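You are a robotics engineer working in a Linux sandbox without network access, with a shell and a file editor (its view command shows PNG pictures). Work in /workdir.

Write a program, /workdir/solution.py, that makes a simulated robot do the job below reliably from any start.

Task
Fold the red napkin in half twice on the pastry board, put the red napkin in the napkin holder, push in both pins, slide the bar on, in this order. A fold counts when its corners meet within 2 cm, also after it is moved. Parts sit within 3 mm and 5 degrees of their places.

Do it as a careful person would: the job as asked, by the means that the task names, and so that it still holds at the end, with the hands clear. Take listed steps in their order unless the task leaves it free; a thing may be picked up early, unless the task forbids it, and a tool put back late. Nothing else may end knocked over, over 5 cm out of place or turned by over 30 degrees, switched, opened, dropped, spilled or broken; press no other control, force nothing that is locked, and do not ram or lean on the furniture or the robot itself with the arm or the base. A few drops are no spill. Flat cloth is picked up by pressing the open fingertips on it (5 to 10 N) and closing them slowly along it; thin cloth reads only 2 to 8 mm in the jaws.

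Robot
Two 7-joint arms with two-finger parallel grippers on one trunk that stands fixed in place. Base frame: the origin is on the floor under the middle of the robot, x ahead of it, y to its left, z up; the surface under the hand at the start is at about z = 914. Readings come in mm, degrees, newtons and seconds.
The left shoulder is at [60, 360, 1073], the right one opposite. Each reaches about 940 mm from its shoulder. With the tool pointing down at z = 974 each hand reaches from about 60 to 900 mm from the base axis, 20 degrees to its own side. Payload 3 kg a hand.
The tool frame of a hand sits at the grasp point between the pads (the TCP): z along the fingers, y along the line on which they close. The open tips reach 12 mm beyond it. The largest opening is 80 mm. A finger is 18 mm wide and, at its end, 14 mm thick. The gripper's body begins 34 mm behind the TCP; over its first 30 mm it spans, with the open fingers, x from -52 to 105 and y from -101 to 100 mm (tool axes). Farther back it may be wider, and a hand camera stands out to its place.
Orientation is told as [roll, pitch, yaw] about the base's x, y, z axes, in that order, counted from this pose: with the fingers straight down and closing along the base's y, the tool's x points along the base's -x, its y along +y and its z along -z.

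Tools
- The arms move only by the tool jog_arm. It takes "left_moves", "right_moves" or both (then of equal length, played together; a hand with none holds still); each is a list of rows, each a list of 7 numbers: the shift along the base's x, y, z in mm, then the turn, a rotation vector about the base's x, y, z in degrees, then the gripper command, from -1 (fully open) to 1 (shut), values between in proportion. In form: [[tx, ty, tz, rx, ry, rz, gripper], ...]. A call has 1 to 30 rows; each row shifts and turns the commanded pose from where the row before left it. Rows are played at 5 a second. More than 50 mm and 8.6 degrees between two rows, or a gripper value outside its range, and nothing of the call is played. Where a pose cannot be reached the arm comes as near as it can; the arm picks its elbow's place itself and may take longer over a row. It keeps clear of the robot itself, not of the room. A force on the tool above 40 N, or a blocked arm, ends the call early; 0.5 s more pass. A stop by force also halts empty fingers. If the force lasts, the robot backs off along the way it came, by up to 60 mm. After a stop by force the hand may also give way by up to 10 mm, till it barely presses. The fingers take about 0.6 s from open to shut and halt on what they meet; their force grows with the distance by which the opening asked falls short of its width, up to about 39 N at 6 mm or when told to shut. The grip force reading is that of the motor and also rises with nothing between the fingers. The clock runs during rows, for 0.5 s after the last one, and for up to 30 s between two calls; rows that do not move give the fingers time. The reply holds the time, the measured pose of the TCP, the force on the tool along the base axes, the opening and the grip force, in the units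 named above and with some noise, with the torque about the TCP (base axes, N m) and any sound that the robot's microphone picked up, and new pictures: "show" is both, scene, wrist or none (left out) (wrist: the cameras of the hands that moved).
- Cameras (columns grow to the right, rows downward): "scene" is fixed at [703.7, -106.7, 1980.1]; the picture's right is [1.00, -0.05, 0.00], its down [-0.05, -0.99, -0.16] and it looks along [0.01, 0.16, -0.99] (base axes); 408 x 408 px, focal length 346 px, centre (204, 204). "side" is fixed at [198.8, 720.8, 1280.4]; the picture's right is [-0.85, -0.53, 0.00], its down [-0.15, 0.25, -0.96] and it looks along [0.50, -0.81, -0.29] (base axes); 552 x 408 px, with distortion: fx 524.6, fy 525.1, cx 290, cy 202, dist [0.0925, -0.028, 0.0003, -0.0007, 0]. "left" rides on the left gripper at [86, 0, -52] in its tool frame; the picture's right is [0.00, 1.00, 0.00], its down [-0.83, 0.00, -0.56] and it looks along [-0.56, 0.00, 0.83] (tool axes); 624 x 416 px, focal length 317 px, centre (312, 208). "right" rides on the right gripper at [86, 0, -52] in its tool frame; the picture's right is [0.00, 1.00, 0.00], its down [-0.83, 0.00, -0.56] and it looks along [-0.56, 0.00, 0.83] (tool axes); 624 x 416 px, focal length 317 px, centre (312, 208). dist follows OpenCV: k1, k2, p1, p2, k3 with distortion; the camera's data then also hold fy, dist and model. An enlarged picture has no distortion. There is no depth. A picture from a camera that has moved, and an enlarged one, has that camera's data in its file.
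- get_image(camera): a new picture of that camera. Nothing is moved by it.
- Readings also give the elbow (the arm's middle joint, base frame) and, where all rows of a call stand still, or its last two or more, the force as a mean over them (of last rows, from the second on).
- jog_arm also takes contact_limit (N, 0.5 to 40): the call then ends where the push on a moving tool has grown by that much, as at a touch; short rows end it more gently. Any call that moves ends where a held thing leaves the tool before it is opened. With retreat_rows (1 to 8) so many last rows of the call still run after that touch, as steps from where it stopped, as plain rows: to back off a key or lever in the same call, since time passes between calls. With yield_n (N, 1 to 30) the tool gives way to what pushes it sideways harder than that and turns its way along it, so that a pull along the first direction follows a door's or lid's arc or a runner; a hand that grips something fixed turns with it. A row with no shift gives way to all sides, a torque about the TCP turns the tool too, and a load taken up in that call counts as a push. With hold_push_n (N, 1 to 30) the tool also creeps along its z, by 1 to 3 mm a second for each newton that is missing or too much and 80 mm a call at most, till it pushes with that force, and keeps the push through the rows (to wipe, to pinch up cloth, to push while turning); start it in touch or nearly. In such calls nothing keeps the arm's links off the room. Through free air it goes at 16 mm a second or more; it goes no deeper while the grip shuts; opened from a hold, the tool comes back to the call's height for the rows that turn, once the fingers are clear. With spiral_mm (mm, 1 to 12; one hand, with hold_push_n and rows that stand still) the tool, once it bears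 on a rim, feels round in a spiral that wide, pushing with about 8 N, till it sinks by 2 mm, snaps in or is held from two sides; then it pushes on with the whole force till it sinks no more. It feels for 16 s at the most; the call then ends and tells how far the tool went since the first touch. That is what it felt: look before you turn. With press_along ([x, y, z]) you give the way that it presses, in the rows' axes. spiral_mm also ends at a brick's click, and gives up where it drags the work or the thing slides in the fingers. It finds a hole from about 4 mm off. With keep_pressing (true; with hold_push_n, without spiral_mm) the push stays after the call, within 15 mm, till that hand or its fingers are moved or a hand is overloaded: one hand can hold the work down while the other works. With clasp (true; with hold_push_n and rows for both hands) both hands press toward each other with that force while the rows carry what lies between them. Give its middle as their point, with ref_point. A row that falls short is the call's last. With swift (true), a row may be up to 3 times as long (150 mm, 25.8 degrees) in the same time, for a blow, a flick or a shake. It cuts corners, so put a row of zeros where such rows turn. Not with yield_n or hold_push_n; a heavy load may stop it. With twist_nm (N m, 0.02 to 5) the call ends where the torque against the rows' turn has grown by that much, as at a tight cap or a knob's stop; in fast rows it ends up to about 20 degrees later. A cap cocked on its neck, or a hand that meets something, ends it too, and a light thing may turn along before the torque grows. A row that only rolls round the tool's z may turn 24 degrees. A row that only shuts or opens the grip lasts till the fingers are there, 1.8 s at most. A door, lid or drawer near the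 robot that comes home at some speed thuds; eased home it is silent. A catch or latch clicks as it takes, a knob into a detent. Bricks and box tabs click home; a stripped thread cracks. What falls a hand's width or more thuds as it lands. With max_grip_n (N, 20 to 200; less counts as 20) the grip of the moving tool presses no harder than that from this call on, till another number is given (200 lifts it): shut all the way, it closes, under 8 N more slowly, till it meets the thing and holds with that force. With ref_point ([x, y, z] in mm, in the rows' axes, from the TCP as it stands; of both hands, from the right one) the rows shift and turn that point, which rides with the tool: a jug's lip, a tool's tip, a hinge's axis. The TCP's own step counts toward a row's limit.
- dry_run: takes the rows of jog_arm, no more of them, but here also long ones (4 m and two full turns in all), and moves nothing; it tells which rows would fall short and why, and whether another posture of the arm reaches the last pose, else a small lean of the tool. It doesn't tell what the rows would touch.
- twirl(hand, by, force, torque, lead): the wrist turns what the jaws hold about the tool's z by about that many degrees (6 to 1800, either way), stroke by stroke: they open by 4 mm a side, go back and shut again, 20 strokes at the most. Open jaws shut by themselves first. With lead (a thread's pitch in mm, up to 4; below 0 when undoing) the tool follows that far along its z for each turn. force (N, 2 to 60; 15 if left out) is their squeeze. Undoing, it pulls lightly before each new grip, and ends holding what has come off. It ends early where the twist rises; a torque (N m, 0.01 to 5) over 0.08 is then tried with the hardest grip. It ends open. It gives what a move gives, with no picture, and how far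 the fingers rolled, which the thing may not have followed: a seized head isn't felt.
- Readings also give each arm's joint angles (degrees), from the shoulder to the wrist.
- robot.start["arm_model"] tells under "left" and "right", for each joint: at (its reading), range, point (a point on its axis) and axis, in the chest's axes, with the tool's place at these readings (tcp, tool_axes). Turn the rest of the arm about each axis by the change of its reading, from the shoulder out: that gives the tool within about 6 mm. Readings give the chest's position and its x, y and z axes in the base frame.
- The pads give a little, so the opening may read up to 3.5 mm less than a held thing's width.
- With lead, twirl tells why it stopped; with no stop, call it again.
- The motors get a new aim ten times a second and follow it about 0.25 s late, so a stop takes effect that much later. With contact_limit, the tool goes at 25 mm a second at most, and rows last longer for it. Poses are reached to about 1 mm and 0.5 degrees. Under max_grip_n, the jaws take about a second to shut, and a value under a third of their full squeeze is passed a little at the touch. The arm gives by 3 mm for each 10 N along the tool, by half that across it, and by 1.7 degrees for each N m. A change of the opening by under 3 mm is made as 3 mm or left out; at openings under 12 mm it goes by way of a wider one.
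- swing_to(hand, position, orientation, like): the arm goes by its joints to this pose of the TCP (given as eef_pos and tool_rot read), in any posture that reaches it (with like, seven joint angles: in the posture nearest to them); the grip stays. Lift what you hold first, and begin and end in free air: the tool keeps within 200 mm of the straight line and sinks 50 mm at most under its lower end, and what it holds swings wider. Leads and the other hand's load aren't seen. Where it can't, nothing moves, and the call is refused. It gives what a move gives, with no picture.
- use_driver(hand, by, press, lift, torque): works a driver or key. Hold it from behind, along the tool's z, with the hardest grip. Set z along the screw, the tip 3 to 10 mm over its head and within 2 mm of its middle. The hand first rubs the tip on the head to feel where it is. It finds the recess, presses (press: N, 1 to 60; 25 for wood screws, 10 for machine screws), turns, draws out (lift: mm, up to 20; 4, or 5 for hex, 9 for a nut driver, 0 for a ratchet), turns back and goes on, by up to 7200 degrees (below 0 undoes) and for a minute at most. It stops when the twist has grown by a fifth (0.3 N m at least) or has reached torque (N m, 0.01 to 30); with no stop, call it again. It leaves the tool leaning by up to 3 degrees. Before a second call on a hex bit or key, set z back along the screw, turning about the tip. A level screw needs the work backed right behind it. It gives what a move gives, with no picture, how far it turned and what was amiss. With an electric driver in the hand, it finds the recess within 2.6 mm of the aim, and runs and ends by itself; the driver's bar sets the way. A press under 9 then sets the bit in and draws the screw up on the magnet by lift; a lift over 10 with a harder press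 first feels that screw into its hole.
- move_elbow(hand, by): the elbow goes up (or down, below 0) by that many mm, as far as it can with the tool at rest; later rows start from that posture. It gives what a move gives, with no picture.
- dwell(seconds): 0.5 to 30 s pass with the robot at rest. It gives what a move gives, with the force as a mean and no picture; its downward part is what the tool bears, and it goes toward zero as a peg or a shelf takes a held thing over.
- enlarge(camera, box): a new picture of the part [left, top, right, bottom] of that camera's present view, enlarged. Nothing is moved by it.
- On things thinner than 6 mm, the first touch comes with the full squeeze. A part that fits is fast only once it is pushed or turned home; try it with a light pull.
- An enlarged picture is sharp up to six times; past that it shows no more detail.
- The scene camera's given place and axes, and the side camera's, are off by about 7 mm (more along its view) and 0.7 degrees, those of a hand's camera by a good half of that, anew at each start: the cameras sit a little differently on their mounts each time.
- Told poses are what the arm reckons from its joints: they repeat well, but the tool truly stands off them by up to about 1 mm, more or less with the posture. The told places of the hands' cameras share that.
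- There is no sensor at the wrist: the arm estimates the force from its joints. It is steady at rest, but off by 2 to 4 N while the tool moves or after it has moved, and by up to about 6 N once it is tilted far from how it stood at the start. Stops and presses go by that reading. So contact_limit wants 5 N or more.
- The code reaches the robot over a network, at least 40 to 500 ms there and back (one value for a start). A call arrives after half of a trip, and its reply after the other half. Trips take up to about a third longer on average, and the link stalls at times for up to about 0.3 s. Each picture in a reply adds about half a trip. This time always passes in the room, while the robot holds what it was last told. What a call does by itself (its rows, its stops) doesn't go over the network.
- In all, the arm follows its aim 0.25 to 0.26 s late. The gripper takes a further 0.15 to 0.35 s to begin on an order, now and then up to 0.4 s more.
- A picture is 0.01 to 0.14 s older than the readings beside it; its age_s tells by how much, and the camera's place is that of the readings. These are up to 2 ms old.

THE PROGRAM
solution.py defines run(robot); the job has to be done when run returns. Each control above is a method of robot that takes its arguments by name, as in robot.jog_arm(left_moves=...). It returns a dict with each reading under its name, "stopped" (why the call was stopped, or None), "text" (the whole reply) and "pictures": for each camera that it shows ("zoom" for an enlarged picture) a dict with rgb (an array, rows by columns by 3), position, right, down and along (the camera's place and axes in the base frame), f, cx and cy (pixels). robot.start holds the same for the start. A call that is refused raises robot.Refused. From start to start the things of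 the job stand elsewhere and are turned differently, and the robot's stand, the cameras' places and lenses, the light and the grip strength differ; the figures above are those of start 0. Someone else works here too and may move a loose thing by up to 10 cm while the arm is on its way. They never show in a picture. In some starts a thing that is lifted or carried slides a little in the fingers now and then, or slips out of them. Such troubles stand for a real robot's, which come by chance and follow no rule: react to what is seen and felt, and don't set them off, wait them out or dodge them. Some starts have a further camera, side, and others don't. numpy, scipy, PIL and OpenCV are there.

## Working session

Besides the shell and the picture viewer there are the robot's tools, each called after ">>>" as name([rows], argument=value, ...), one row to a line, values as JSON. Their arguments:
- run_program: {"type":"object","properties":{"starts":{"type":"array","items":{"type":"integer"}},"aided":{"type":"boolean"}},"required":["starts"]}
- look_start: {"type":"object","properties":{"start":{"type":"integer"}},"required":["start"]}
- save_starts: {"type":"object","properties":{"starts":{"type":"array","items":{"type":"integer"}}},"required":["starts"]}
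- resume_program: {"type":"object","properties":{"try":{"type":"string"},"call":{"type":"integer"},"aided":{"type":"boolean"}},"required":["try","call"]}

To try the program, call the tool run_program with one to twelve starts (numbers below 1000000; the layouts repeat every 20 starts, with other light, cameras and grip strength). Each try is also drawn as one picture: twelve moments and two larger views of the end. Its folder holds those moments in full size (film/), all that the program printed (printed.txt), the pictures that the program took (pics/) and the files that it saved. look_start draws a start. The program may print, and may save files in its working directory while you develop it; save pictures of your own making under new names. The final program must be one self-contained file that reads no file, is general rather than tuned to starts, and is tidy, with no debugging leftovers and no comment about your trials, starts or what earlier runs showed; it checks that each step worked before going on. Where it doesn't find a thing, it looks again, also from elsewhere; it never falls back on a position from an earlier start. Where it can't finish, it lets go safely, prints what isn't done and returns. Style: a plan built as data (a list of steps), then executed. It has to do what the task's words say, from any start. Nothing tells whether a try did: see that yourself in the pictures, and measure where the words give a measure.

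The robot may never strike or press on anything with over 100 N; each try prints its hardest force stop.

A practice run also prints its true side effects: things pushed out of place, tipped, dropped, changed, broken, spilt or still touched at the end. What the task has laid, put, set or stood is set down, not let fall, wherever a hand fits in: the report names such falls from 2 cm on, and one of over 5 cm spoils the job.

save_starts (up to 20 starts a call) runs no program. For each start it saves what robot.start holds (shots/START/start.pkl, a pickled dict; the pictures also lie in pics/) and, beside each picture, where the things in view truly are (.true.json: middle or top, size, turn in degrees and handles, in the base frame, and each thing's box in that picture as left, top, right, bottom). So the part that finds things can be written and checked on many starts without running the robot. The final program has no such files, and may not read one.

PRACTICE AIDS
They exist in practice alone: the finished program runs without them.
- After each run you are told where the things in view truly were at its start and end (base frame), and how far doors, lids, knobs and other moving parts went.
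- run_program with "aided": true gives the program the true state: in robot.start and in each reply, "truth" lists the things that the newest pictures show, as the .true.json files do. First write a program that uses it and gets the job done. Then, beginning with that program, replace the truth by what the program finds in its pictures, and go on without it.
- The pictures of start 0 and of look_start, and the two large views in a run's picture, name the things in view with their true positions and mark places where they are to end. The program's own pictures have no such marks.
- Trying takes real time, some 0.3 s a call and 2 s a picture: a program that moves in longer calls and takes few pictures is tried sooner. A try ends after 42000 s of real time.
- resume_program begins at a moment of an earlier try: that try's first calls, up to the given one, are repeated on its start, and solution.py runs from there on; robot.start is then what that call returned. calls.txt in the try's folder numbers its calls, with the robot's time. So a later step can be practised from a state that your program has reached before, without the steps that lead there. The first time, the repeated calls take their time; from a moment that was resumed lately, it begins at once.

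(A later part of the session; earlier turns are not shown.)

>>> run_program(starts=[412,413,414,415,416,417,418,419,420,421,422,423], aided=false)

```text
start 412: the program ran to its end; ended at 330 s after 186 calls; force stops 0; side effects: none; picture: runs/076_start412/film.png
truly, at the start (base frame, mm): red napkin middle [731.0, 40.0, 927.0], its own corners [[583.0, 181.0, 915.0], [587.0, -100.0, 915.0], [880.0, -105.0, 927.0], [877.0, 189.0, 927.0]], 97% lying open; pastry board top [786.0, 19.0, 926.0], turned -88.0 degrees; napkin holder top [690.0, -300.0, 922.0], turned 0.0 degrees; weight bar middle [778.0, 369.0, 923.0], turned -91.0 degrees; brass pin middle [672.0, 322.0, 946.0], turned -58.0 degrees; brass pin middle [714.0, 348.0, 946.0], turned -58.0 degrees; bottle stopper middle [661.0, 253.0, 924.0], turned -174.0 degrees; pin block middle [693.0, 335.0, 924.0], turned 32.0 degrees; napkin holder middle [690.0, -300.0, 927.0], turned 0.0 degrees
truly, at the end (base frame, mm): red napkin middle [693.0, -301.0, 924.0], its own corners [[763.0, -228.0, 925.0], [760.0, -230.0, 924.0], [766.0, -233.0, 923.0], [763.0, -227.0, 926.0]], 25% lying open; pastry board top [786.0, 16.0, 926.0], turned -87.0 degrees; napkin holder top [690.0, -300.0, 922.0], turned 0.0 degrees; weight bar middle [690.0, -300.0, 949.0], turned 0.0 degrees; brass pin middle [806.0, -300.0, 950.0], turned -53.0 degrees; brass pin middle [574.0, -300.0, 950.0], turned -53.0 degrees; pin block middle [691.0, 334.0, 924.0], turned 32.0 degrees; napkin holder middle [690.0, -300.0, 927.0], turned 0.0 degrees; bottle stopper middle [661.0, 253.0, 924.0], turned -174.0 degrees; pastry board middle [786.0, 16.0, 920.0], turned -87.0 degrees; tea towel middle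 [960.0, 501.0, 917.0], its own corners [[793.0, 615.0, 915.0], [795.0, 611.0, 917.0], [802.0, 612.0, 918.0], [807.0, 612.0, 920.0]], 27% lying open
truly, parts that move: cutlery drawer slides from 0 (shut) to 380 (open) mm: 0 at the start, 0 to 0 on the way, 0 at the end; towel drawer slides from 0 (shut) to 380 (open) mm: 0 at the start, 0 to 0 on the way, 0 at the end; wrap drawer slides from 0 (shut) to 380 (open) mm: 0 at the start, 0 to 0 on the way, 0 at the end
Done.

start 413: the program ran to its end; ended at 291 s after 187 calls; force stops 0; side effects: none; picture: runs/076_start413/film.png
truly, at the start (base frame, mm): red napkin middle [744.0, -12.0, 928.0], its own corners [[596.0, 133.0, 927.0], [593.0, -148.0, 927.0], [889.0, -161.0, 927.0], [894.0, 133.0, 927.0]], 99% lying open; pastry board top [763.0, -20.0, 926.0], turned -87.0 degrees; napkin holder top [690.0, -350.0, 922.0], turned 0.0 degrees; weight bar middle [701.0, 270.0, 923.0], turned 5.0 degrees; brass pin middle [646.0, 380.0, 946.0], turned -100.0 degrees; brass pin middle [696.0, 371.0, 946.0], turned -100.0 degrees; napkin holder middle [690.0, -350.0, 927.0], turned 0.0 degrees; bottle stopper middle [661.0, 204.0, 924.0], turned -174.0 degrees; pin block middle [671.0, 375.0, 924.0], turned -10.0 degrees; pastry board middle [763.0, -20.0, 920.0], turned -87.0 degrees; cutlery drawer middle [736.0, -305.0, 786.0], slid to 0.0 (shut 0.0, open 380.0)
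truly, at the end (base frame, mm): red napkin middle [692.0, -350.0, 924.0], its own corners [[763.0, -278.0, 925.0], [760.0, -279.0, 924.0], [765.0, -282.0, 923.0], [763.0, -277.0, 926.0]], 25% lying open; pastry board top [763.0, -22.0, 926.0], turned -86.0 degrees; napkin holder top [690.0, -350.0, 922.0], turned 0.0 degrees; weight bar middle [691.0, -349.0, 949.0], turned 0.0 degrees; brass pin middle [574.0, -350.0, 950.0], turned -104.0 degrees; brass pin middle [806.0, -350.0, 950.0], turned -105.0 degrees; pin block middle [671.0, 375.0, 924.0], turned -10.0 degrees; napkin holder middle [690.0, -350.0, 927.0], turned 0.0 degrees; bottle stopper middle [661.0, 204.0, 924.0], turned -174.0 degrees; cutlery drawer middle [736.0, -305.0, 786.0], slid to 0.0 (shut 0.0, open 380.0); pastry board middle [763.0, -22.0, 920.0], turned -86.0 degrees; towel drawer middle [737.0, 122.0, 787.0], slid to 0.0 (shut 0.0, open 380.0); tea towel middle [960.0, 452.0, 917.0], its own corners [[793.0, 566.0, 915.0], [795.0, 561.0, 917.0], [802.0, 562.0, 918.0], [806.0, 562.0, 920.0]], 27% lying open
truly, parts that move: cutlery drawer slides from 0 (shut) to 380 (open) mm: 0 at the start, 0 to 0 on the way, 0 at the end; towel drawer slides from 0 (shut) to 380 (open) mm: 0 at the start, 0 to 0 on the way, 0 at the end; wrap drawer slides from 0 (shut) to 380 (open) mm: 0 at the start, 0 to 0 on the way, 0 at the end
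Done.

start 414: the program ran to its end; ended at 332 s after 203 calls; force stops 0; side effects: none; picture: runs/076_start414/film.png
truly, at the start (base frame, mm): red napkin middle [747.0, -16.0, 926.0], its own corners [[592.0, 119.0, 915.0], [615.0, -165.0, 915.0], [903.0, -152.0, 927.0], [886.0, 140.0, 927.0]], 96% lying open; pastry board top [817.0, -31.0, 926.0], turned -89.0 degrees; napkin holder top [690.0, -350.0, 922.0], turned 0.0 degrees; weight bar middle [666.0, 273.0, 923.0], turned 1.0 degrees; brass pin middle [682.0, 367.0, 946.0], turned -108.0 degrees; brass pin middle [730.0, 351.0, 946.0], turned -108.0 degrees; bottle stopper middle [661.0, 203.0, 924.0], turned -174.0 degrees; pin block middle [706.0, 359.0, 924.0], turned -18.0 degrees; napkin holder middle [690.0, -350.0, 927.0], turned 0.0 degrees; pastry board middle [817.0, -31.0, 920.0], turned -89.0 degrees
truly, at the end (base frame, mm): red napkin middle [692.0, -349.0, 924.0], its own corners [[763.0, -277.0, 925.0], [759.0, -279.0, 924.0], [765.0, -282.0, 923.0], [763.0, -276.0, 926.0]], 25% lying open; pastry board top [817.0, -31.0, 926.0], turned -89.0 degrees; napkin holder top [690.0, -350.0, 922.0], turned 0.0 degrees; weight bar middle [691.0, -350.0, 949.0], turned 0.0 degrees; brass pin middle [574.0, -350.0, 950.0], turned -105.0 degrees; brass pin middle [806.0, -351.0, 950.0], turned -105.0 degrees; napkin holder middle [690.0, -350.0, 927.0], turned 0.0 degrees; pin block middle [706.0, 359.0, 924.0], turned -18.0 degrees; bottle stopper middle [661.0, 203.0, 924.0], turned -174.0 degrees; cutlery drawer middle [736.0, -305.0, 786.0], slid to 0.0 (shut 0.0, open 380.0); wrap drawer middle [740.0, 477.0, 789.0], slid to 0.0 (shut 0.0, open 380.0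); towel drawer middle [737.0, 122.0, 787.0], slid to 0.0 (shut 0.0, open 380.0); pastry board middle [817.0, -31.0, 920.0], turned -89.0 degrees; tea towel middle [960.0, 451.0, 917.0], its own corners [[793.0, 565.0, 915.0], [795.0, 561.0, 917.0], [802.0, 562.0, 918.0], [807.0, 562.0, 920.0]], 27% lying open
truly, parts that move: cutlery drawer slides from 0 (shut) to 380 (open) mm: 0 at the start, 0 to 0 on the way, 0 at the end; towel drawer slides from 0 (shut) to 380 (open) mm: 0 at the start, 0 to 0 on the way, 0 at the end; wrap drawer slides from 0 (shut) to 380 (open) mm: 0 at the start, 0 to 0 on the way, 0 at the end
Done.

start 415: the program ran to its end; ended at 355 s after 232 calls; force stops 0; side effects: none; picture: runs/076_start415/film.png
truly, at the start (base frame, mm): red napkin middle [731.0, 3.0, 928.0], its own corners [[590.0, 155.0, 927.0], [574.0, -126.0, 927.0], [869.0, -153.0, 927.0], [888.0, 140.0, 927.0]], 97% lying open; pastry board top [754.0, 20.0, 926.0], turned -90.0 degrees; napkin holder top [690.0, -300.0, 922.0], turned 0.0 degrees; weight bar middle [713.0, 332.0, 923.0], turned -2.0 degrees; brass pin middle [668.0, 390.0, 946.0], turned -91.0 degrees; brass pin middle [718.0, 389.0, 946.0], turned -91.0 degrees; bottle stopper middle [661.0, 253.0, 924.0], turned -174.0 degrees; napkin holder middle [690.0, -300.0, 927.0], turned 0.0 degrees; pin block middle [693.0, 390.0, 924.0], turned -1.0 degrees; pastry board middle [754.0, 20.0, 920.0], turned -90.0 degrees; cutlery drawer middle [736.0, -255.0, 786.0], slid to 0.0 (shut 0.0, open 380.0)
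truly, at the end (base frame, mm): red napkin middle [691.0, -303.0, 924.0], its own corners [[762.0, -231.0, 925.0], [759.0, -232.0, 924.0], [765.0, -236.0, 923.0], [762.0, -231.0, 926.0]], 26% lying open; pastry board top [753.0, 18.0, 926.0], turned -90.0 degrees; napkin holder top [690.0, -300.0, 922.0], turned 0.0 degrees; weight bar middle [690.0, -301.0, 949.0], turned 0.0 degrees; brass pin middle [806.0, -300.0, 950.0], turned -106.0 degrees; brass pin middle [574.0, -300.0, 950.0], turned -116.0 degrees; napkin holder middle [690.0, -300.0, 927.0], turned 0.0 degrees; bottle stopper middle [661.0, 253.0, 924.0], turned -174.0 degrees; pin block middle [695.0, 390.0, 924.0], turned -1.0 degrees; cutlery drawer middle [736.0, -255.0, 786.0], slid to 0.0 (shut 0.0, open 380.0); towel drawer middle [737.0, 172.0, 787.0], slid to 0.0 (shut 0.0, open 380.0); wrap drawer middle [740.0, 527.0, 789.0], slid to 0.0 (shut 0.0, open 380.0); pastry board middle [753.0, 18.0, 920.0], turned -90.0 degrees; tea towel middle [960.0, 501.0, 917.0], its own corners [[793.0, 615.0, 915.0], [795.0, 611.0, 917.0], [802.0, 612.0, 918.0], [807.0, 612.0, 920.0]], 27% lying open
truly, parts that move: cutlery drawer slides from 0 (shut) to 380 (open) mm: 0 at the start, 0 to 0 on the way, 0 at the end; towel drawer slides from 0 (shut) to 380 (open) mm: 0 at the start, 0 to 0 on the way, 0 at the end; wrap drawer slides from 0 (shut) to 380 (open) mm: 0 at the start, 0 to 0 on the way, 0 at the end
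put in the far pin: stopped in row 1 (right hand): the held thing left the tool; the commanded pose is now the measured one
put in the near pin: stopped in row 1 (right hand): the held thing left the tool; the commanded pose is now the measured one
Done.

start 416: the program ran to its end; ended at 298 s after 185 calls; force stops 0; side effects: none; picture: runs/076_start416/film.png
truly, at the start (base frame, mm): red napkin middle [745.0, 10.0, 927.0], its own corners [[586.0, 139.0, 915.0], [609.0, -141.0, 927.0], [905.0, -123.0, 927.0], [879.0, 169.0, 927.0]], 97% lying open; pastry board top [787.0, 7.0, 926.0], turned -89.0 degrees; napkin holder top [690.0, -300.0, 922.0], turned 0.0 degrees; weight bar middle [672.0, 322.0, 923.0], turned 6.0 degrees; brass pin middle [706.0, 423.0, 946.0], turned -108.0 degrees; brass pin middle [754.0, 407.0, 946.0], turned -108.0 degrees; bottle stopper middle [661.0, 253.0, 924.0], turned -174.0 degrees; pin block middle [730.0, 415.0, 924.0], turned -18.0 degrees; napkin holder middle [690.0, -300.0, 927.0], turned 0.0 degrees; towel drawer middle [737.0, 172.0, 787.0], slid to 0.0 (shut 0.0, open 380.0); pastry board middle [787.0, 7.0, 920.0], turned -89.0 degrees
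truly, at the end (base frame, mm): red napkin middle [690.0, -300.0, 924.0], its own corners [[760.0, -228.0, 925.0], [758.0, -230.0, 924.0], [764.0, -233.0, 923.0], [760.0, -227.0, 926.0]], 25% lying open; pastry board top [787.0, 3.0, 926.0], turned -89.0 degrees; napkin holder top [689.0, -301.0, 922.0], turned 0.0 degrees; weight bar middle [688.0, -302.0, 949.0], turned -1.0 degrees; brass pin middle [573.0, -300.0, 950.0], turned -106.0 degrees; brass pin middle [806.0, -302.0, 950.0], turned -106.0 degrees; napkin holder middle [689.0, -301.0, 927.0], turned 0.0 degrees; bottle stopper middle [661.0, 253.0, 924.0], turned -174.0 degrees; pin block middle [727.0, 415.0, 924.0], turned -18.0 degrees; cutlery drawer middle [736.0, -255.0, 786.0], slid to 0.0 (shut 0.0, open 380.0); towel drawer middle [737.0, 172.0, 787.0], slid to 0.0 (shut 0.0, open 380.0); pastry board middle [787.0, 3.0, 920.0], turned -89.0 degrees; tea towel middle [960.0, 501.0, 917.0], its own corners [[793.0, 615.0, 915.0], [795.0, 611.0, 917.0], [802.0, 612.0, 918.0], [807.0, 612.0, 920.0]], 27% lying open
truly, parts that move: towel drawer slides from 0 (shut) to 380 (open) mm: 0 at the start, 0 to 0 on the way, 0 at the end; cutlery drawer slides from 0 (shut) to 380 (open) mm: 0 at the start, 0 to 0 on the way, 0 at the end; wrap drawer slides from 0 (shut) to 380 (open) mm: 0 at the start, 0 to 0 on the way, 0 at the end
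Done.

start 417: the program ran to its end; ended at 470 s after 309 calls; force stops 0; side effects: none; picture: runs/076_start417/film.png
truly, at the start (base frame, mm): red napkin middle [758.0, 42.0, 927.0], its own corners [[606.0, 182.0, 927.0], [612.0, -99.0, 927.0], [908.0, -103.0, 927.0], [904.0, 191.0, 927.0]], 98% lying open; pastry board top [742.0, 14.0, 926.0], turned -91.0 degrees; napkin holder top [690.0, -300.0, 922.0], turned 0.0 degrees; weight bar middle [728.0, 302.0, 923.0], turned 1.0 degrees; brass pin middle [608.0, 382.0, 946.0], turned -66.0 degrees; brass pin middle [654.0, 402.0, 946.0], turned -66.0 degrees; napkin holder middle [690.0, -300.0, 927.0], turned 0.0 degrees; pin block middle [631.0, 392.0, 924.0], turned 24.0 degrees; bottle stopper middle [661.0, 253.0, 924.0], turned -174.0 degrees; pastry board middle [742.0, 14.0, 920.0], turned -91.0 degrees; cutlery drawer middle [736.0, -255.0, 786.0], slid to 0.0 (shut 0.0, open 380.0)
truly, at the end (base frame, mm): red napkin middle [692.0, -302.0, 924.0], its own corners [[764.0, -231.0, 925.0], [761.0, -232.0, 924.0], [765.0, -235.0, 923.0], [764.0, -231.0, 926.0]], 26% lying open; pastry board top [742.0, 13.0, 926.0], turned -91.0 degrees; napkin holder top [690.0, -300.0, 922.0], turned 0.0 degrees; weight bar middle [728.0, 302.0, 923.0], turned 1.0 degrees; brass pin middle [735.0, -185.0, 933.0], turned -114.0 degrees; brass pin middle [806.0, -301.0, 950.0], turned -72.0 degrees; pin block middle [631.0, 392.0, 924.0], turned 24.0 degrees; bottle stopper middle [661.0, 253.0, 924.0], turned -174.0 degrees; napkin holder middle [690.0, -300.0, 927.0], turned 0.0 degrees; pastry board middle [742.0, 13.0, 920.0], turned -91.0 degrees; cutlery drawer middle [736.0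, -255.0, 786.0], slid to 0.0 (shut 0.0, open 380.0); towel drawer middle [737.0, 172.0, 787.0], slid to 0.0 (shut 0.0, open 380.0); tea towel middle [960.0, 501.0, 917.0], its own corners [[793.0, 615.0, 915.0], [795.0, 611.0, 917.0], [802.0, 612.0, 918.0], [807.0, 612.0, 920.0]], 27% lying open
truly, parts that move: cutlery drawer slides from 0 (shut) to 380 (open) mm: 0 at the start, 0 to 0 on the way, 0 at the end; towel drawer slides from 0 (shut) to 380 (open) mm: 0 at the start, 0 to 0 on the way, 0 at the end; wrap drawer slides from 0 (shut) to 380 (open) mm: 0 at the start, 0 to 0 on the way, 0 at the end
put in the far pin: stopped in row 9 (right hand): the held thing left the tool; the commanded pose is now the measured one
put in the near pin: the part is nowhere to be seen
Not done: put in the near pin; push the near pin home; slide the bar on; take the hands away

start 418: the program ran to its end; ended at 300 s after 196 calls; force stops 1, the hardest at 40 N; side effects: none; picture: runs/076_start418/film.png
truly, at the start (base frame, mm): red napkin middle [742.0, 34.0, 928.0], its own corners [[587.0, 171.0, 927.0], [599.0, -110.0, 927.0], [895.0, -107.0, 927.0], [885.0, 186.0, 927.0]], 98% lying open; pastry board top [775.0, 18.0, 926.0], turned -87.0 degrees; napkin holder top [690.0, -300.0, 922.0], turned 0.0 degrees; weight bar middle [697.0, 303.0, 923.0], turned -2.0 degrees; brass pin middle [636.0, 379.0, 946.0], turned -85.0 degrees; brass pin middle [686.0, 383.0, 946.0], turned -85.0 degrees; bottle stopper middle [661.0, 253.0, 924.0], turned -174.0 degrees; pin block middle [661.0, 381.0, 924.0], turned 5.0 degrees; napkin holder middle [690.0, -300.0, 927.0], turned 0.0 degrees
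truly, at the end (base frame, mm): red napkin middle [692.0, -302.0, 924.0], its own corners [[763.0, -230.0, 925.0], [761.0, -232.0, 924.0], [766.0, -235.0, 923.0], [763.0, -229.0, 926.0]], 26% lying open; pastry board top [775.0, 18.0, 926.0], turned -87.0 degrees; napkin holder top [690.0, -301.0, 922.0], turned 0.0 degrees; weight bar middle [691.0, -301.0, 949.0], turned 0.0 degrees; brass pin middle [806.0, -301.0, 950.0], turned -78.0 degrees; brass pin middle [574.0, -301.0, 950.0], turned -81.0 degrees; pin block middle [664.0, 382.0, 924.0], turned 5.0 degrees; napkin holder middle [690.0, -301.0, 927.0], turned 0.0 degrees; bottle stopper middle [661.0, 253.0, 924.0], turned -174.0 degrees; cutlery drawer middle [736.0, -255.0, 786.0], slid to 0.0 (shut 0.0, open 380.0); towel drawer middle [737.0, 172.0, 787.0], slid to 0.0 (shut 0.0, open 380.0); wrap drawer middle [740.0, 527.0, 789.0], slid to 0.0 (shut 0.0, open 380.0); pastry board middle [775.0, 18.0, 920.0], turned -87.0 degrees; tea towel middle [960.0, 501.0, 917.0], its own corners [[793.0, 615.0, 915.0], [795.0, 611.0, 917.0], [802.0, 612.0, 918.0], [807.0, 612.0, 920.0]], 27% lying open
truly, parts that move: cutlery drawer slides from 0 (shut) to 380 (open) mm: 0 at the start, 0 to 0 on the way, 0 at the end; towel drawer slides from 0 (shut) to 380 (open) mm: 0 at the start, 0 to 0 on the way, 0 at the end; wrap drawer slides from 0 (shut) to 380 (open) mm: 0 at the start, 0 to 0 on the way, 0 at the end
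put the napkin in the holder: stopped in row 1 (right hand): the force on the tool passed its limit at 40 N (the readings are from after the stop); the commanded pose is now the measured one
Done.

start 419: the program ran to its end; ended at 321 s after 195 calls; force stops 0; side effects: none; picture: runs/076_start419/film.png
truly, at the start (base frame, mm): red napkin middle [737.0, 0.0, 928.0], its own corners [[582.0, 137.0, 927.0], [593.0, -143.0, 927.0], [890.0, -142.0, 927.0], [880.0, 152.0, 927.0]], 98% lying open; pastry board top [768.0, 18.0, 926.0], turned -88.0 degrees; napkin holder top [690.0, -300.0, 922.0], turned 0.0 degrees; weight bar middle [676.0, 331.0, 923.0], turned -1.0 degrees; brass pin middle [695.0, 401.0, 946.0], turned -91.0 degrees; brass pin middle [745.0, 399.0, 946.0], turned -91.0 degrees; bottle stopper middle [661.0, 253.0, 924.0], turned -174.0 degrees; pin block middle [720.0, 400.0, 924.0], turned -1.0 degrees; pastry board middle [768.0, 18.0, 920.0], turned -88.0 degrees; napkin holder middle [690.0, -300.0, 927.0], turned 0.0 degrees; towel drawer middle [737.0, 172.0, 787.0], slid to 0.0 (shut 0.0, open 380.0)
truly, at the end (base frame, mm): red napkin middle [692.0, -301.0, 924.0], its own corners [[762.0, -229.0, 925.0], [759.0, -230.0, 924.0], [764.0, -233.0, 923.0], [762.0, -229.0, 926.0]], 25% lying open; pastry board top [768.0, 15.0, 926.0], turned -88.0 degrees; napkin holder top [690.0, -300.0, 922.0], turned 0.0 degrees; weight bar middle [691.0, -300.0, 949.0], turned 0.0 degrees; brass pin middle [806.0, -300.0, 950.0], turned -91.0 degrees; brass pin middle [574.0, -300.0, 950.0], turned -92.0 degrees; napkin holder middle [690.0, -300.0, 927.0], turned 0.0 degrees; bottle stopper middle [661.0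, 253.0, 924.0], turned -174.0 degrees; pin block middle [723.0, 400.0, 924.0], turned -1.0 degrees; cutlery drawer middle [736.0, -255.0, 786.0], slid to 0.0 (shut 0.0, open 380.0); towel drawer middle [737.0, 172.0, 787.0], slid to 0.0 (shut 0.0, open 380.0); pastry board middle [768.0, 15.0, 920.0], turned -88.0 degrees; tea towel middle [960.0, 501.0, 917.0], its own corners [[793.0, 615.0, 915.0], [795.0, 611.0, 917.0], [802.0, 612.0, 918.0], [807.0, 612.0, 920.0]], 27% lying open
truly, parts that move: towel drawer slides from 0 (shut) to 380 (open) mm: 0 at the start, 0 to 0 on the way, 0 at the end; cutlery drawer slides from 0 (shut) to 380 (open) mm: 0 at the start, 0 to 0 on the way, 0 at the end; wrap drawer slides from 0 (shut) to 380 (open) mm: 0 at the start, 0 to 0 on the way, 0 at the end
Done.

start 420: the program ran to its end; ended at 314 s after 190 calls; force stops 0; side effects: none; picture: runs/076_start420/film.png
truly, at the start (base frame, mm): red napkin middle [755.0, 17.0, 927.0], its own corners [[606.0, 157.0, 915.0], [612.0, -124.0, 915.0], [905.0, -128.0, 927.0], [900.0, 166.0, 927.0]], 97% lying open; pastry board top [809.0, 14.0, 926.0], turned -89.0 degrees; napkin holder top [690.0, -300.0, 922.0], turned 0.0 degrees; weight bar middle [666.0, 314.0, 923.0], turned -3.0 degrees; brass pin middle [647.0, 370.0, 946.0], turned -92.0 degrees; brass pin middle [697.0, 368.0, 946.0], turned -92.0 degrees; bottle stopper middle [661.0, 253.0, 924.0], turned -174.0 degrees; pin block middle [672.0, 369.0, 924.0], turned -2.0 degrees; napkin holder middle [690.0, -300.0, 927.0], turned 0.0 degrees; pastry board middle [809.0, 14.0, 920.0], turned -89.0 degrees
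truly, at the end (base frame, mm): red napkin middle [691.0, -298.0, 924.0], its own corners [[761.0, -226.0, 925.0], [759.0, -228.0, 924.0], [764.0, -231.0, 923.0], [761.0, -225.0, 926.0]], 25% lying open; pastry board top [809.0, 15.0, 926.0], turned -89.0 degrees; napkin holder top [690.0, -300.0, 922.0], turned 0.0 degrees; weight bar middle [690.0, -300.0, 949.0], turned 0.0 degrees; brass pin middle [574.0, -300.0, 950.0], turned -94.0 degrees; brass pin middle [806.0, -300.0, 950.0], turned -92.0 degrees; pin block middle [673.0, 369.0, 924.0], turned -2.0 degrees; napkin holder middle [690.0, -300.0, 927.0], turned 0.0 degrees; bottle stopper middle [661.0, 253.0, 924.0], turned -174.0 degrees; cutlery drawer middle [736.0, -255.0, 786.0], slid to 0.0 (shut 0.0, open 380.0); towel drawer middle [737.0, 172.0, 787.0], slid to 0.0 (shut 0.0, open 380.0); pastry board middle [809.0, 15.0, 920.0], turned -89.0 degrees; tea towel middle [960.0, 501.0, 917.0], its own corners [[793.0, 615.0, 915.0], [795.0, 611.0, 917.0], [802.0, 612.0, 918.0], [807.0, 612.0, 920.0]], 27% lying open
truly, parts that move: cutlery drawer slides from 0 (shut) to 380 (open) mm: 0 at the start, 0 to 0 on the way, 0 at the end; towel drawer slides from 0 (shut) to 380 (open) mm: 0 at the start, 0 to 0 on the way, 0 at the end; wrap drawer slides from 0 (shut) to 380 (open) mm: 0 at the start, 0 to 0 on the way, 0 at the end
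Done.

start 421: the program ran to its end; ended at 284 s after 187 calls; force stops 0; side effects: none; picture: runs/076_start421/film.png
truly, at the start (base frame, mm): red napkin middle [717.0, -50.0, 925.0], its own corners [[574.0, 98.0, 915.0], [568.0, -184.0, 915.0], [860.0, -201.0, 927.0], [869.0, 93.0, 927.0]], 97% lying open; pastry board top [807.0, -32.0, 926.0], turned -87.0 degrees; napkin holder top [690.0, -350.0, 922.0], turned 0.0 degrees; weight bar middle [697.0, 270.0, 923.0], turned 7.0 degrees; brass pin middle [674.0, 371.0, 946.0], turned -110.0 degrees; brass pin middle [721.0, 354.0, 946.0], turned -110.0 degrees; napkin holder middle [690.0, -350.0, 927.0], turned 0.0 degrees; bottle stopper middle [661.0, 203.0, 924.0], turned -174.0 degrees; pin block middle [697.0, 363.0, 924.0], turned -20.0 degrees; pastry board middle [807.0, -32.0, 920.0], turned -87.0 degrees; cutlery drawer middle [736.0, -305.0, 786.0], slid to 0.0 (shut 0.0, open 380.0)
truly, at the end (base frame, mm): red napkin middle [692.0, -353.0, 924.0], its own corners [[763.0, -282.0, 925.0], [760.0, -283.0, 924.0], [764.0, -285.0, 923.0], [763.0, -281.0, 926.0]], 26% lying open; pastry board top [807.0, -32.0, 926.0], turned -87.0 degrees; napkin holder top [689.0, -350.0, 922.0], turned 0.0 degrees; weight bar middle [688.0, -351.0, 949.0], turned 0.0 degrees; brass pin middle [574.0, -350.0, 950.0], turned -105.0 degrees; brass pin middle [806.0, -350.0, 950.0], turned -105.0 degrees; napkin holder middle [689.0, -350.0, 927.0], turned 0.0 degrees; pin block middle [696.0, 363.0, 924.0], turned -20.0 degrees; bottle stopper middle [661.0, 203.0, 924.0], turned -174.0 degrees; cutlery drawer middle [736.0, -305.0, 786.0], slid to 0.0 (shut 0.0, open 380.0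); wrap drawer middle [740.0, 477.0, 789.0], slid to 0.0 (shut 0.0, open 380.0); towel drawer middle [737.0, 122.0, 787.0], slid to 0.0 (shut 0.0, open 380.0); pastry board middle [807.0, -32.0, 920.0], turned -87.0 degrees; tea towel middle [960.0, 451.0, 917.0], its own corners [[793.0, 565.0, 915.0], [795.0, 561.0, 917.0], [802.0, 562.0, 918.0], [807.0, 562.0, 920.0]], 27% lying open
truly, parts that move: cutlery drawer slides from 0 (shut) to 380 (open) mm: 0 at the start, 0 to 0 on the way, 0 at the end; towel drawer slides from 0 (shut) to 380 (open) mm: 0 at the start, 0 to 0 on the way, 0 at the end; wrap drawer slides from 0 (shut) to 380 (open) mm: 0 at the start, 0 to 0 on the way, 0 at the end
Done.

start 422: the program ran to its end; ended at 615 s after 374 calls; force stops 0; side effects: none; picture: runs/076_start422/film.png
truly, at the start (base frame, mm): red napkin middle [750.0, 35.0, 927.0], its own corners [[593.0, 166.0, 915.0], [612.0, -114.0, 927.0], [908.0, -101.0, 927.0], [887.0, 192.0, 926.0]], 97% lying open; pastry board top [792.0, 6.0, 926.0], turned -91.0 degrees; napkin holder top [690.0, -300.0, 922.0], turned 0.0 degrees; weight bar middle [701.0, 310.0, 923.0], turned 5.0 degrees; brass pin middle [705.0, 397.0, 946.0], turned -71.0 degrees; brass pin middle [752.0, 413.0, 946.0], turned -71.0 degrees; bottle stopper middle [661.0, 253.0, 924.0], turned -174.0 degrees; napkin holder middle [690.0, -300.0, 927.0], turned 0.0 degrees; pin block middle [728.0, 405.0, 924.0], turned 19.0 degrees; pastry board middle [792.0, 6.0, 920.0], turned -91.0 degrees; cutlery drawer middle [736.0, -255.0, 786.0], slid to 0.0 (shut 0.0, open 380.0); towel drawer middle [737.0, 172.0, 787.0], slid to 0.0 (shut 0.0, open 380.0)
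truly, at the end (base frame, mm): red napkin middle [692.0, -301.0, 924.0], its own corners [[762.0, -229.0, 925.0], [758.0, -229.0, 924.0], [765.0, -233.0, 923.0], [763.0, -228.0, 926.0]], 25% lying open; pastry board top [793.0, 3.0, 926.0], turned -90.0 degrees; napkin holder top [691.0, -301.0, 922.0], turned 0.0 degrees; weight bar middle [690.0, -300.0, 949.0], turned 0.0 degrees; brass pin middle [807.0, -301.0, 950.0], turned -45.0 degrees; brass pin middle [575.0, -302.0, 950.0], turned -75.0 degrees; napkin holder middle [691.0, -301.0, 927.0], turned 0.0 degrees; bottle stopper middle [661.0, 253.0, 924.0], turned -174.0 degrees; pin block middle [732.0, 406.0, 924.0], turned 19.0 degrees; cutlery drawer middle [736.0, -255.0, 786.0], slid to 0.0 (shut 0.0, open 380.0); towel drawer middle [737.0, 172.0, 787.0], slid to 0.0 (shut 0.0, open 380.0); wrap drawer middle [740.0, 527.0, 789.0], slid to 0.0 (shut 0.0, open 380.0); pastry board middle [793.0, 3.0, 920.0], turned -90.0 degrees; tea towel middle [960.0, 501.0, 917.0], its own corners [[793.0, 615.0, 915.0], [795.0, 611.0, 917.0], [802.0, 612.0, 918.0], [807.0, 612.0, 920.0]], 27% lying open
truly, parts that move: cutlery drawer slides from 0 (shut) to 380 (open) mm: 0 at the start, 0 to 0 on the way, 0 at the end; towel drawer slides from 0 (shut) to 380 (open) mm: 0 at the start, 0 to 0 on the way, 0 at the end; wrap drawer slides from 0 (shut) to 380 (open) mm: 0 at the start, 0 to 0 on the way, 0 at the end
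put in the far pin: stopped in row 4 (left hand): the held thing left the tool; the commanded pose is now the measured one
put in the far pin: stopped in row 4 (left hand): the held thing left the tool; the commanded pose is now the measured one
put in the far pin: stopped in row 4 (left hand): the held thing left the tool; the commanded pose is now the measured one
put in the near pin: stopped in row 3 (right hand): the held thing left the tool; the commanded pose is now the measured one
slide the bar on: stopped in row 5 (right hand): the held thing left the tool; the commanded pose is now the measured one
slide the bar on: stopped in row 7 (right hand): the held thing left the tool; the commanded pose is now the measured one
slide the bar on: stopped in row 4 (right hand): the held thing left the tool; the commanded pose is now the measured one
Done.

start 423: the program ran to its end; ended at 376 s after 265 calls; force stops 0; side effects: none; picture: runs/076_start423/film.png
truly, at the start (base frame, mm): red napkin middle [757.0, 26.0, 928.0], its own corners [[609.0, 171.0, 927.0], [607.0, -110.0, 927.0], [902.0, -123.0, 927.0], [907.0, 171.0, 927.0]], 98% lying open; pastry board top [743.0, 17.0, 926.0], turned -89.0 degrees; napkin holder top [690.0, -300.0, 922.0], turned 0.0 degrees; weight bar middle [683.0, 328.0, 923.0], turned -3.0 degrees; brass pin middle [636.0, 402.0, 946.0], turned -103.0 degrees; brass pin middle [685.0, 391.0, 946.0], turned -103.0 degrees; napkin holder middle [690.0, -300.0, 927.0], turned 0.0 degrees; pin block middle [661.0, 397.0, 924.0], turned -13.0 degrees; bottle stopper middle [661.0, 253.0, 924.0], turned -174.0 degrees; pastry board middle [743.0, 17.0, 920.0], turned -89.0 degrees; cutlery drawer middle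 [736.0, -255.0, 786.0], slid to 0.0 (shut 0.0, open 380.0)
truly, at the end (base frame, mm): red napkin middle [693.0, -302.0, 924.0], its own corners [[765.0, -231.0, 925.0], [762.0, -232.0, 924.0], [767.0, -235.0, 923.0], [764.0, -230.0, 926.0]], 27% lying open; pastry board top [742.0, 13.0, 926.0], turned -89.0 degrees; napkin holder top [690.0, -300.0, 922.0], turned 0.0 degrees; weight bar middle [691.0, -300.0, 949.0], turned 0.0 degrees; brass pin middle [574.0, -300.0, 950.0], turned -105.0 degrees; brass pin middle [806.0, -300.0, 950.0], turned 15.0 degrees; pin block middle [661.0, 397.0, 924.0], turned -13.0 degrees; napkin holder middle [690.0, -300.0, 927.0], turned 0.0 degrees; bottle stopper middle [661.0, 253.0, 924.0], turned -174.0 degrees; cutlery drawer middle [736.0, -255.0, 786.0], slid to 0.0 (shut 0.0, open 380.0); towel drawer middle [737.0, 172.0, 787.0], slid to 0.0 (shut 0.0, open 380.0); wrap drawer middle [740.0, 527.0, 789.0], slid to 0.0 (shut 0.0, open 380.0); pastry board middle [742.0, 13.0, 920.0], turned -89.0 degrees; tea towel middle [960.0, 501.0, 917.0], its own corners [[793.0, 615.0, 915.0], [795.0, 611.0, 917.0], [802.0, 612.0, 918.0], [807.0, 612.0, 920.0]], 27% lying open
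truly, parts that move: cutlery drawer slides from 0 (shut) to 380 (open) mm: 0 at the start, 0 to 0 on the way, 0 at the end; towel drawer slides from 0 (shut) to 380 (open) mm: 0 at the start, 0 to 0 on the way, 0 at the end; wrap drawer slides from 0 (shut) to 380 (open) mm: 0 at the start, 0 to 0 on the way, 0 at the end
put in the far pin: stopped in row 11 (left hand): the held thing left the tool; the commanded pose is now the measured one
put in the far pin: stopped in row 5 (left hand): the held thing left the tool; the commanded pose is now the measured one
put in the far pin: stopped in row 3 (right hand): the held thing left the tool; the commanded pose is now the measured one
Done.
```

View /workdir/runs/076_start417/film.png

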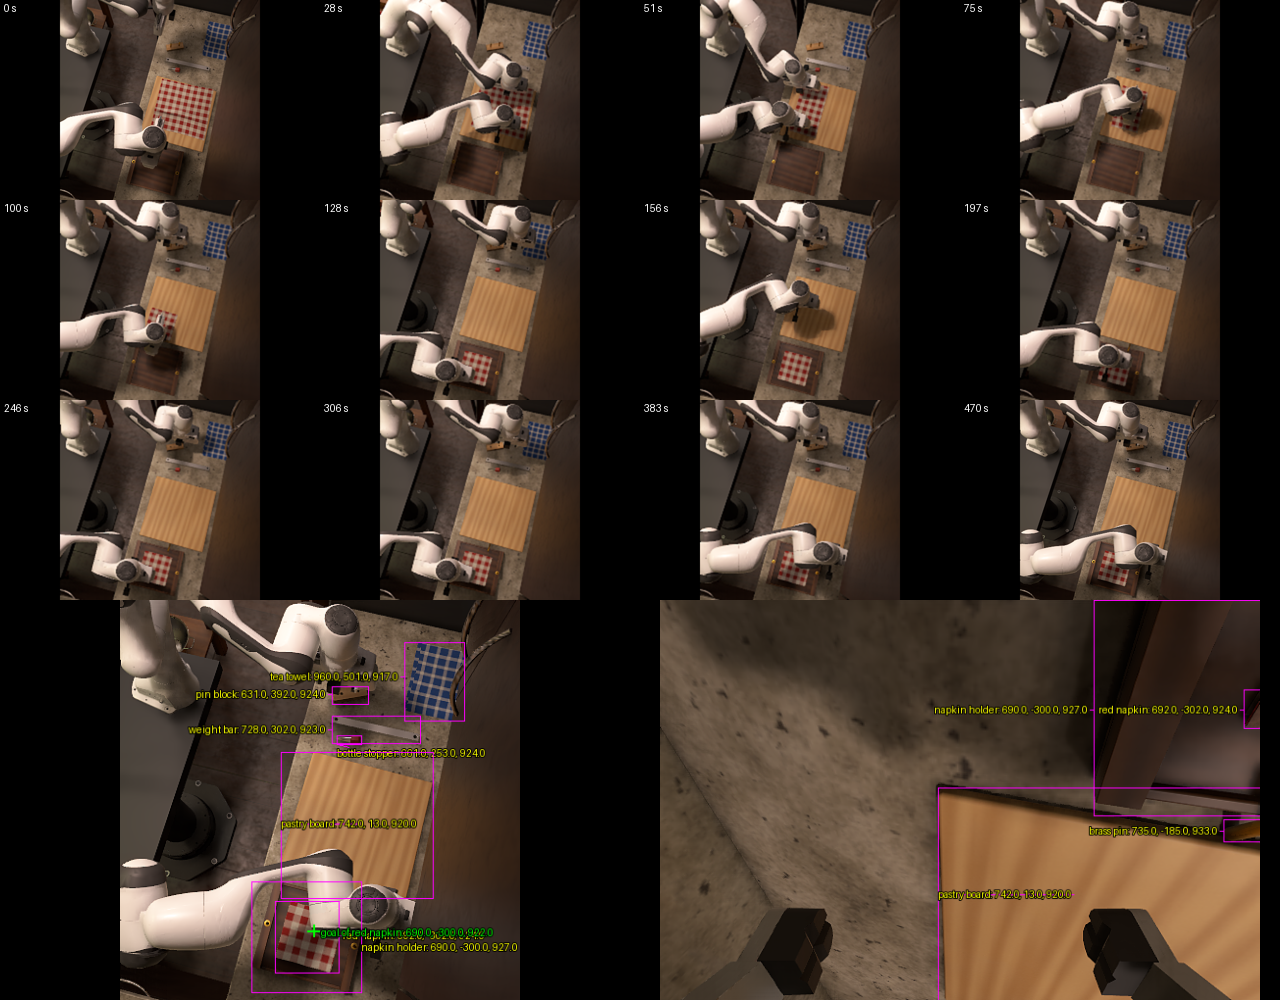

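```bash
cd /workdir && ls runs/076_start417/pics | head -150 | tr '\n' ' '; cat dev/vary0.py; cat dev/spy.py; cat grid.py
```

```text
000_left.json 000_left.png 000_right.json 000_right.png 000_scene.json 000_scene.png 000_side.json 000_side.png 002_left.json 002_left.png 003_right.json 003_right.png 006_left.json 006_left.png 007_right.json 007_right.png 009_left.json 009_left.png 010_right.json 010_right.png 013_left.json 013_left.png 014_right.json 014_right.png 017_left.json 017_left.png 018_right.json 018_right.png 020_left.json 020_left.png 021_right.json 021_right.png 041_left.json 041_left.png 042_right.json 042_right.png 045_right.json 045_right.png 063_left.json 063_left.png 065_right.json 065_right.png 067_right.json 067_right.png 070_right.json 070_right.png 085_right.json 085_right.png 087_right.json 087_right.png 090_left.json 090_left.png 093_left.json 093_left.png 095_left.json 095_left.png 109_right.json 109_right.png 123_right.json 123_right.png 125_left.json 125_left.png 126_right.json 126_right.png 130_right.json 130_right.png 132_right.json 132_right.png 135_right.json 135_right.png 137_right.json 137_right.png 141_right.json 141_right.png 143_right.json 143_right.png 146_right.json 146_right.png 148_right.json 148_right.png 152_right.json 152_right.png 154_right.json 154_right.png 157_left.json 157_left.png 159_left.json 159_left.png 163_left.json 163_left.png 165_left.json 165_left.png 168_left.json 168_left.png 170_left.json 170_left.png 174_left.json 174_left.png 176_left.json 176_left.png 179_left.json 179_left.png 181_left.json 181_left.png 183_left.json 183_left.png 197_right.json 197_right.png 204_right.json 204_right.png 212_right.json 212_right.png 214_right.json 214_right.png 219_right.json 219_right.png 223_left.json 223_left.png 225_left.json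 225_left.png 228_left.json 228_left.png 230_left.json 230_left.png 233_left.json 233_left.png 235_left.json 235_left.png 239_left.json 239_left.png 241_left.json 241_left.png 244_left.json 244_left.png 246_left.json 246_left.png 249_left.json 249_left.png 251_left.json 251_left.png 255_left.json 255_left.png 257_left.json 257_left.png 260_right.json 260_right.png 262_right.json 262_right.png 265_right.json 265_right.png SHOTS=[]
PROBE=[]
TRACE=['fit_mount','find_board','napkin_rect','agreement','find_holder','upright_pins','exact_socket','find_bar','bar_on_board','lying_pin','find_checks']
def VARY(key): pass


# ======== practice harness
import time, pickle, traceback, sys
np.set_printoptions(precision=1, suppress=True, linewidth=250)
_LOG = open("log.txt", "w")
def log(*a): print(*a, file=_LOG, flush=True)
def _s(v): return ','.join(f"{x:.1f}".rstrip('0').rstrip('.') for x in v)
def _r(r): return None if r is None else f"[{_s(r.centre[:2])} yaw {r.yaw:.1f} {r.length:.0f}x{r.width:.0f}]"
class Spy:
    def __init__(s, r):
        s.r = r; s.Refused = r.Refused; s.n = 0; s.tag = 'x'; s.seen = {}; s.start = r.start
        if 'left_eef_pos' not in s.start: s.start = r.dwell(seconds=.5)
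        s.cams = r.start.get('pictures', {}); s.note(r.start)
        if 'scene' not in s.cams:
            try: s.cams = r.get_image(camera='side')['pictures']
            except Exception: s.cams = r.get_image(camera='scene')['pictures']
    def note(s, L):
        T = {}
        for t in L.get('truth') or []:
            n = t['name']
            if n == 'red napkin': T[n] = ' '.join(_s(c) for c in t['own_corners']) + f" top {t['top_z']} open {t['lies_open']}"; s.nap = t
            elif n in ('brass pin', 'weight bar', 'pin block', 'bottle stopper'): T[n] = T.get(n, '') + f"{_s(t['centre'])} y{t['yaw']} t{t['tilt']}; "
            elif n in ('pastry board', 'napkin holder') and 'top' in t: T[n] = f"{_s(t['top'])} y{t['yaw']}"
        for n, v in T.items():
            if s.seen.get(n) != v: log('      T', n, v)
        s.seen.update(T)
    def get_image(s, **k):
        s.n += 1; L = s.last = s.r.get_image(**k); s.note(L); return L
    def __getattr__(s, name):
        def call(**k):
            s.n += 1; t = time.time(); L = getattr(s.r, name)(**k)
            hs = [h for h in HANDS if h + '_moves' in k] or HANDS
            if 'left_eef_pos' in L:
                log(f"  #{s.n} t={L['t']:.1f}/{time.time()-t:.0f}", *[f"| {h[0]} {_s(L[h+'_eef_pos'])} r{_s(np.round(L[h+'_tool_rot']))} F{_s(L[h+'_contact_force'])} g{L[h+'_finger_gap']}" for h in hs], {a: b for a, b in k.items() if 'moves' not in a} or '', L['stopped'] or '')
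            for ln in L['text'].splitlines():
                if not ln.startswith(('t:', 'left_', 'right_', 'chest', 'left joints allow', 'right joints allow', 'stops so far', 'hardest press')): log('   >>', ln[:260])
            if s.tag in PROBE and hasattr(s, 'nap') and name == 'jog_arm' and (L['right_finger_gap'] < 20 or s.shut):
                s.get_image(camera='right'); O = np.array(s.nap['own_corners']); log('PROBE', L['right_finger_gap'], ' '.join(_s(c) for c in (O - O[2])))
            s.shut = L.get('right_finger_gap', 80) < 20
            return L
        return call
    def shot(s, name, job, c=None, e=None):
        cam = 'side' if 'side' in s.cams else 'scene'
        if cam not in s.cams: return s.get_image(camera='scene')
        p = s.cams[cam]; zs = (920, 960) if c is None else (c[2] - e / 2, c[2] + e / 2); c = job.napkin.centre if c is None else c; e = e or max(job.napkin.length, job.napkin.width) / 2 + 25
        d = np.array([[c[0] + x, c[1] + y, z] for x in (-e, e) for y in (-e, e) for z in zs]) - p['position']; z = d @ p['along']
        uv = np.c_[p['cx'] + p['f'] * (d @ p['right']) / z, p['cy'] + p['f'] * (d @ p['down']) / z]; h, w = p['rgb'].shape[:2]
        box = [int(x) for x in (*np.clip(uv.min(0), 0, [w - 20, h - 20]), *np.clip(uv.max(0), 20, [w, h]))]
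        s.n += 1; L = s.r.enlarge(camera=cam, box=box); s.note(L)
        cv2.imwrite(f's_{name}.png', L['pictures']['zoom']['rgb'][:, :, ::-1])
_view = Job.view
def _v(job, hand):
    v = _view(job, hand); s = job.robot; name = f"v{s.n:03d}_{s.tag}_{hand[0]}"; log('    view', name)
    cv2.imwrite(name + '.png', v.rgb[:, :, ::-1])
    pickle.dump(dict(args=(s.last['pictures'][hand], job.arms.pose(hand), job.arms.gap(hand), job.mount[hand], job.stone[hand]), truth=s.last.get('truth'), board=job.board and tuple(job.board), holder=job.holder and tuple(job.holder)), open(name + '.pkl', 'wb'))
    return v
Job.view = _v
def _trace(name):
    f = globals()[name]
    def g(*a, **k):
        try: r = f(*a, **k)
        except Failed as e: log('    ?', name, 'FAILED', e); raise
        log('    =', name, _r(r) if isinstance(r, Rect) else np.round(r, 1).tolist() if r is not None else None); return r
    globals()[name] = g
for _n in TRACE: _trace(_n)
def _wrap(action):
    name = getattr(action, '__name__', None) or action.func.__name__
    def g(job):
        s = job.robot; s.tag = name; log('ACT', name); _save(job)
        try:
            r = action(job)
            if isinstance(r, (bool, np.bool_)): log('GOAL', name, r, _r(job.napkin))
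            return r
        except Exception as e: log('FAIL', name, repr(e), '' if isinstance(e, Failed) else traceback.format_exc()); raise
        finally:
            if name in SHOTS and job.napkin is not None and hasattr(s, 'nap'):
                s.shot(name, job); O = np.array(s.nap['own_corners'])
                D = np.linalg.norm(O[:, None] - O, axis=2)
                log('RES', name, f"03 {_s(O[0]-O[3])} 12 {_s(O[1]-O[2])}" if D.max() > 100 else f"spread {D.max():.0f} " + ' '.join(_s(c) for c in (O - O[2])))
    return g
_carry = carry_out
def _save(job):
    pickle.dump({k: (('R',) + tuple(v) if isinstance(v, Rect) else v) for k, v in vars(job).items() if k not in ('robot', 'arms', 'surveyed', 'views')}, open(f'state_{job.robot.n}.pkl', 'wb'))
def carry_out(job, step):
    log('STEP', step.name, 'call', job.robot.n)
    return _carry(job, step._replace(actions=[_wrap(a) for a in step.actions], goal=step.goal and _wrap(step.goal)))
_run = run
def run(robot):
    global PLAN
    B = [t['top'] for t in robot.start.get('truth') or [] if t['name'] == 'pastry board' and 'top' in t]
    key = int(np.argmin(np.linalg.norm(np.array([(809,14),(807,-32),(792,6),(743,17),(716,43),(730,24),(807,-38),(784,-22),(794,11),(714,13),(730,17),(736,26),(786,19),(763,-20),(817,-31),(754,20),(787,7),(742,14),(775,18),(768,18)]) - B[0][:2], axis=1))) if B else 0
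    if "IDS" in globals(): key = min(IDS, key=lambda k: norm(np.array(IDS[k]) - robot.start["pictures"]["scene"]["position"]))
    t0 = time.time(); VARY(key)
    if STATE:
        init = Job.__init__
        def again(job, r):
            sts = [{k: Rect(*v[1:]) if isinstance(v, tuple) and v[0] == 'R' else v for k, v in pickle.loads(b).items()} for b in STATE]
            if len(sts) > 1:
                r.get_image(camera='scene'); sts.sort(key=lambda q: norm(q['napkin'].centre[:2] - r.nap['centre'][:2]))
            init(job, r); vars(job).update(sts[0])
        Job.__init__ = again
    PLAN = globals().get('TEST') or PLAN[FIRST:LAST]
    _run(Spy(robot)); log('END real', round(time.time() - t0))
import sys,cv2,numpy as np,os
out,nc=sys.argv[1],int(sys.argv[2]); fs=sys.argv[3:]
W=int(os.environ.get('W',624)); H=int(os.environ.get('H',W*2//3))
ims=[]
for f in fs:
    im=cv2.imread(f); s=min(W/im.shape[1],H/im.shape[0]); im=cv2.resize(im,None,fx=s,fy=s,interpolation=cv2.INTER_AREA)
    c=np.zeros((H,W,3),np.uint8); c[:im.shape[0],:im.shape[1]]=im[:H,:W]
    lab=os.path.basename(f)[:-4]
    if os.environ.get('D'): lab=f.split('/')[1].split('_')[-1]+' '+lab
    cv2.putText(c,lab,(3,14),0,.5,(0,255,255),1); ims.append(c)
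while len(ims)%nc: ims.append(np.zeros((H,W,3),np.uint8))
cv2.imwrite(out,np.vstack([np.hstack(ims[i:i+nc]) for i in range(0,len(ims),nc)]))
```

```bash
cd /workdir && p=runs/076_start417/pics; W=624 python3 grid.py v/g.png 2 $p/130_right.png $p/132_right.png $p/135_right.png $p/137_right.png $p/141_right.png $p/143_right.png; cat $p/130_right.json
```

```text
{"position": [719.2, -290.5, 1132.5], "right": [-1.0, -0.0007, -0.0038], "down": [-0.0026, 0.8277, 0.5613], "along": [0.0028, 0.5613, -0.8277], "f": 316.9, "cx": 312.0, "cy": 208.0, "age_s": 0.033}
```

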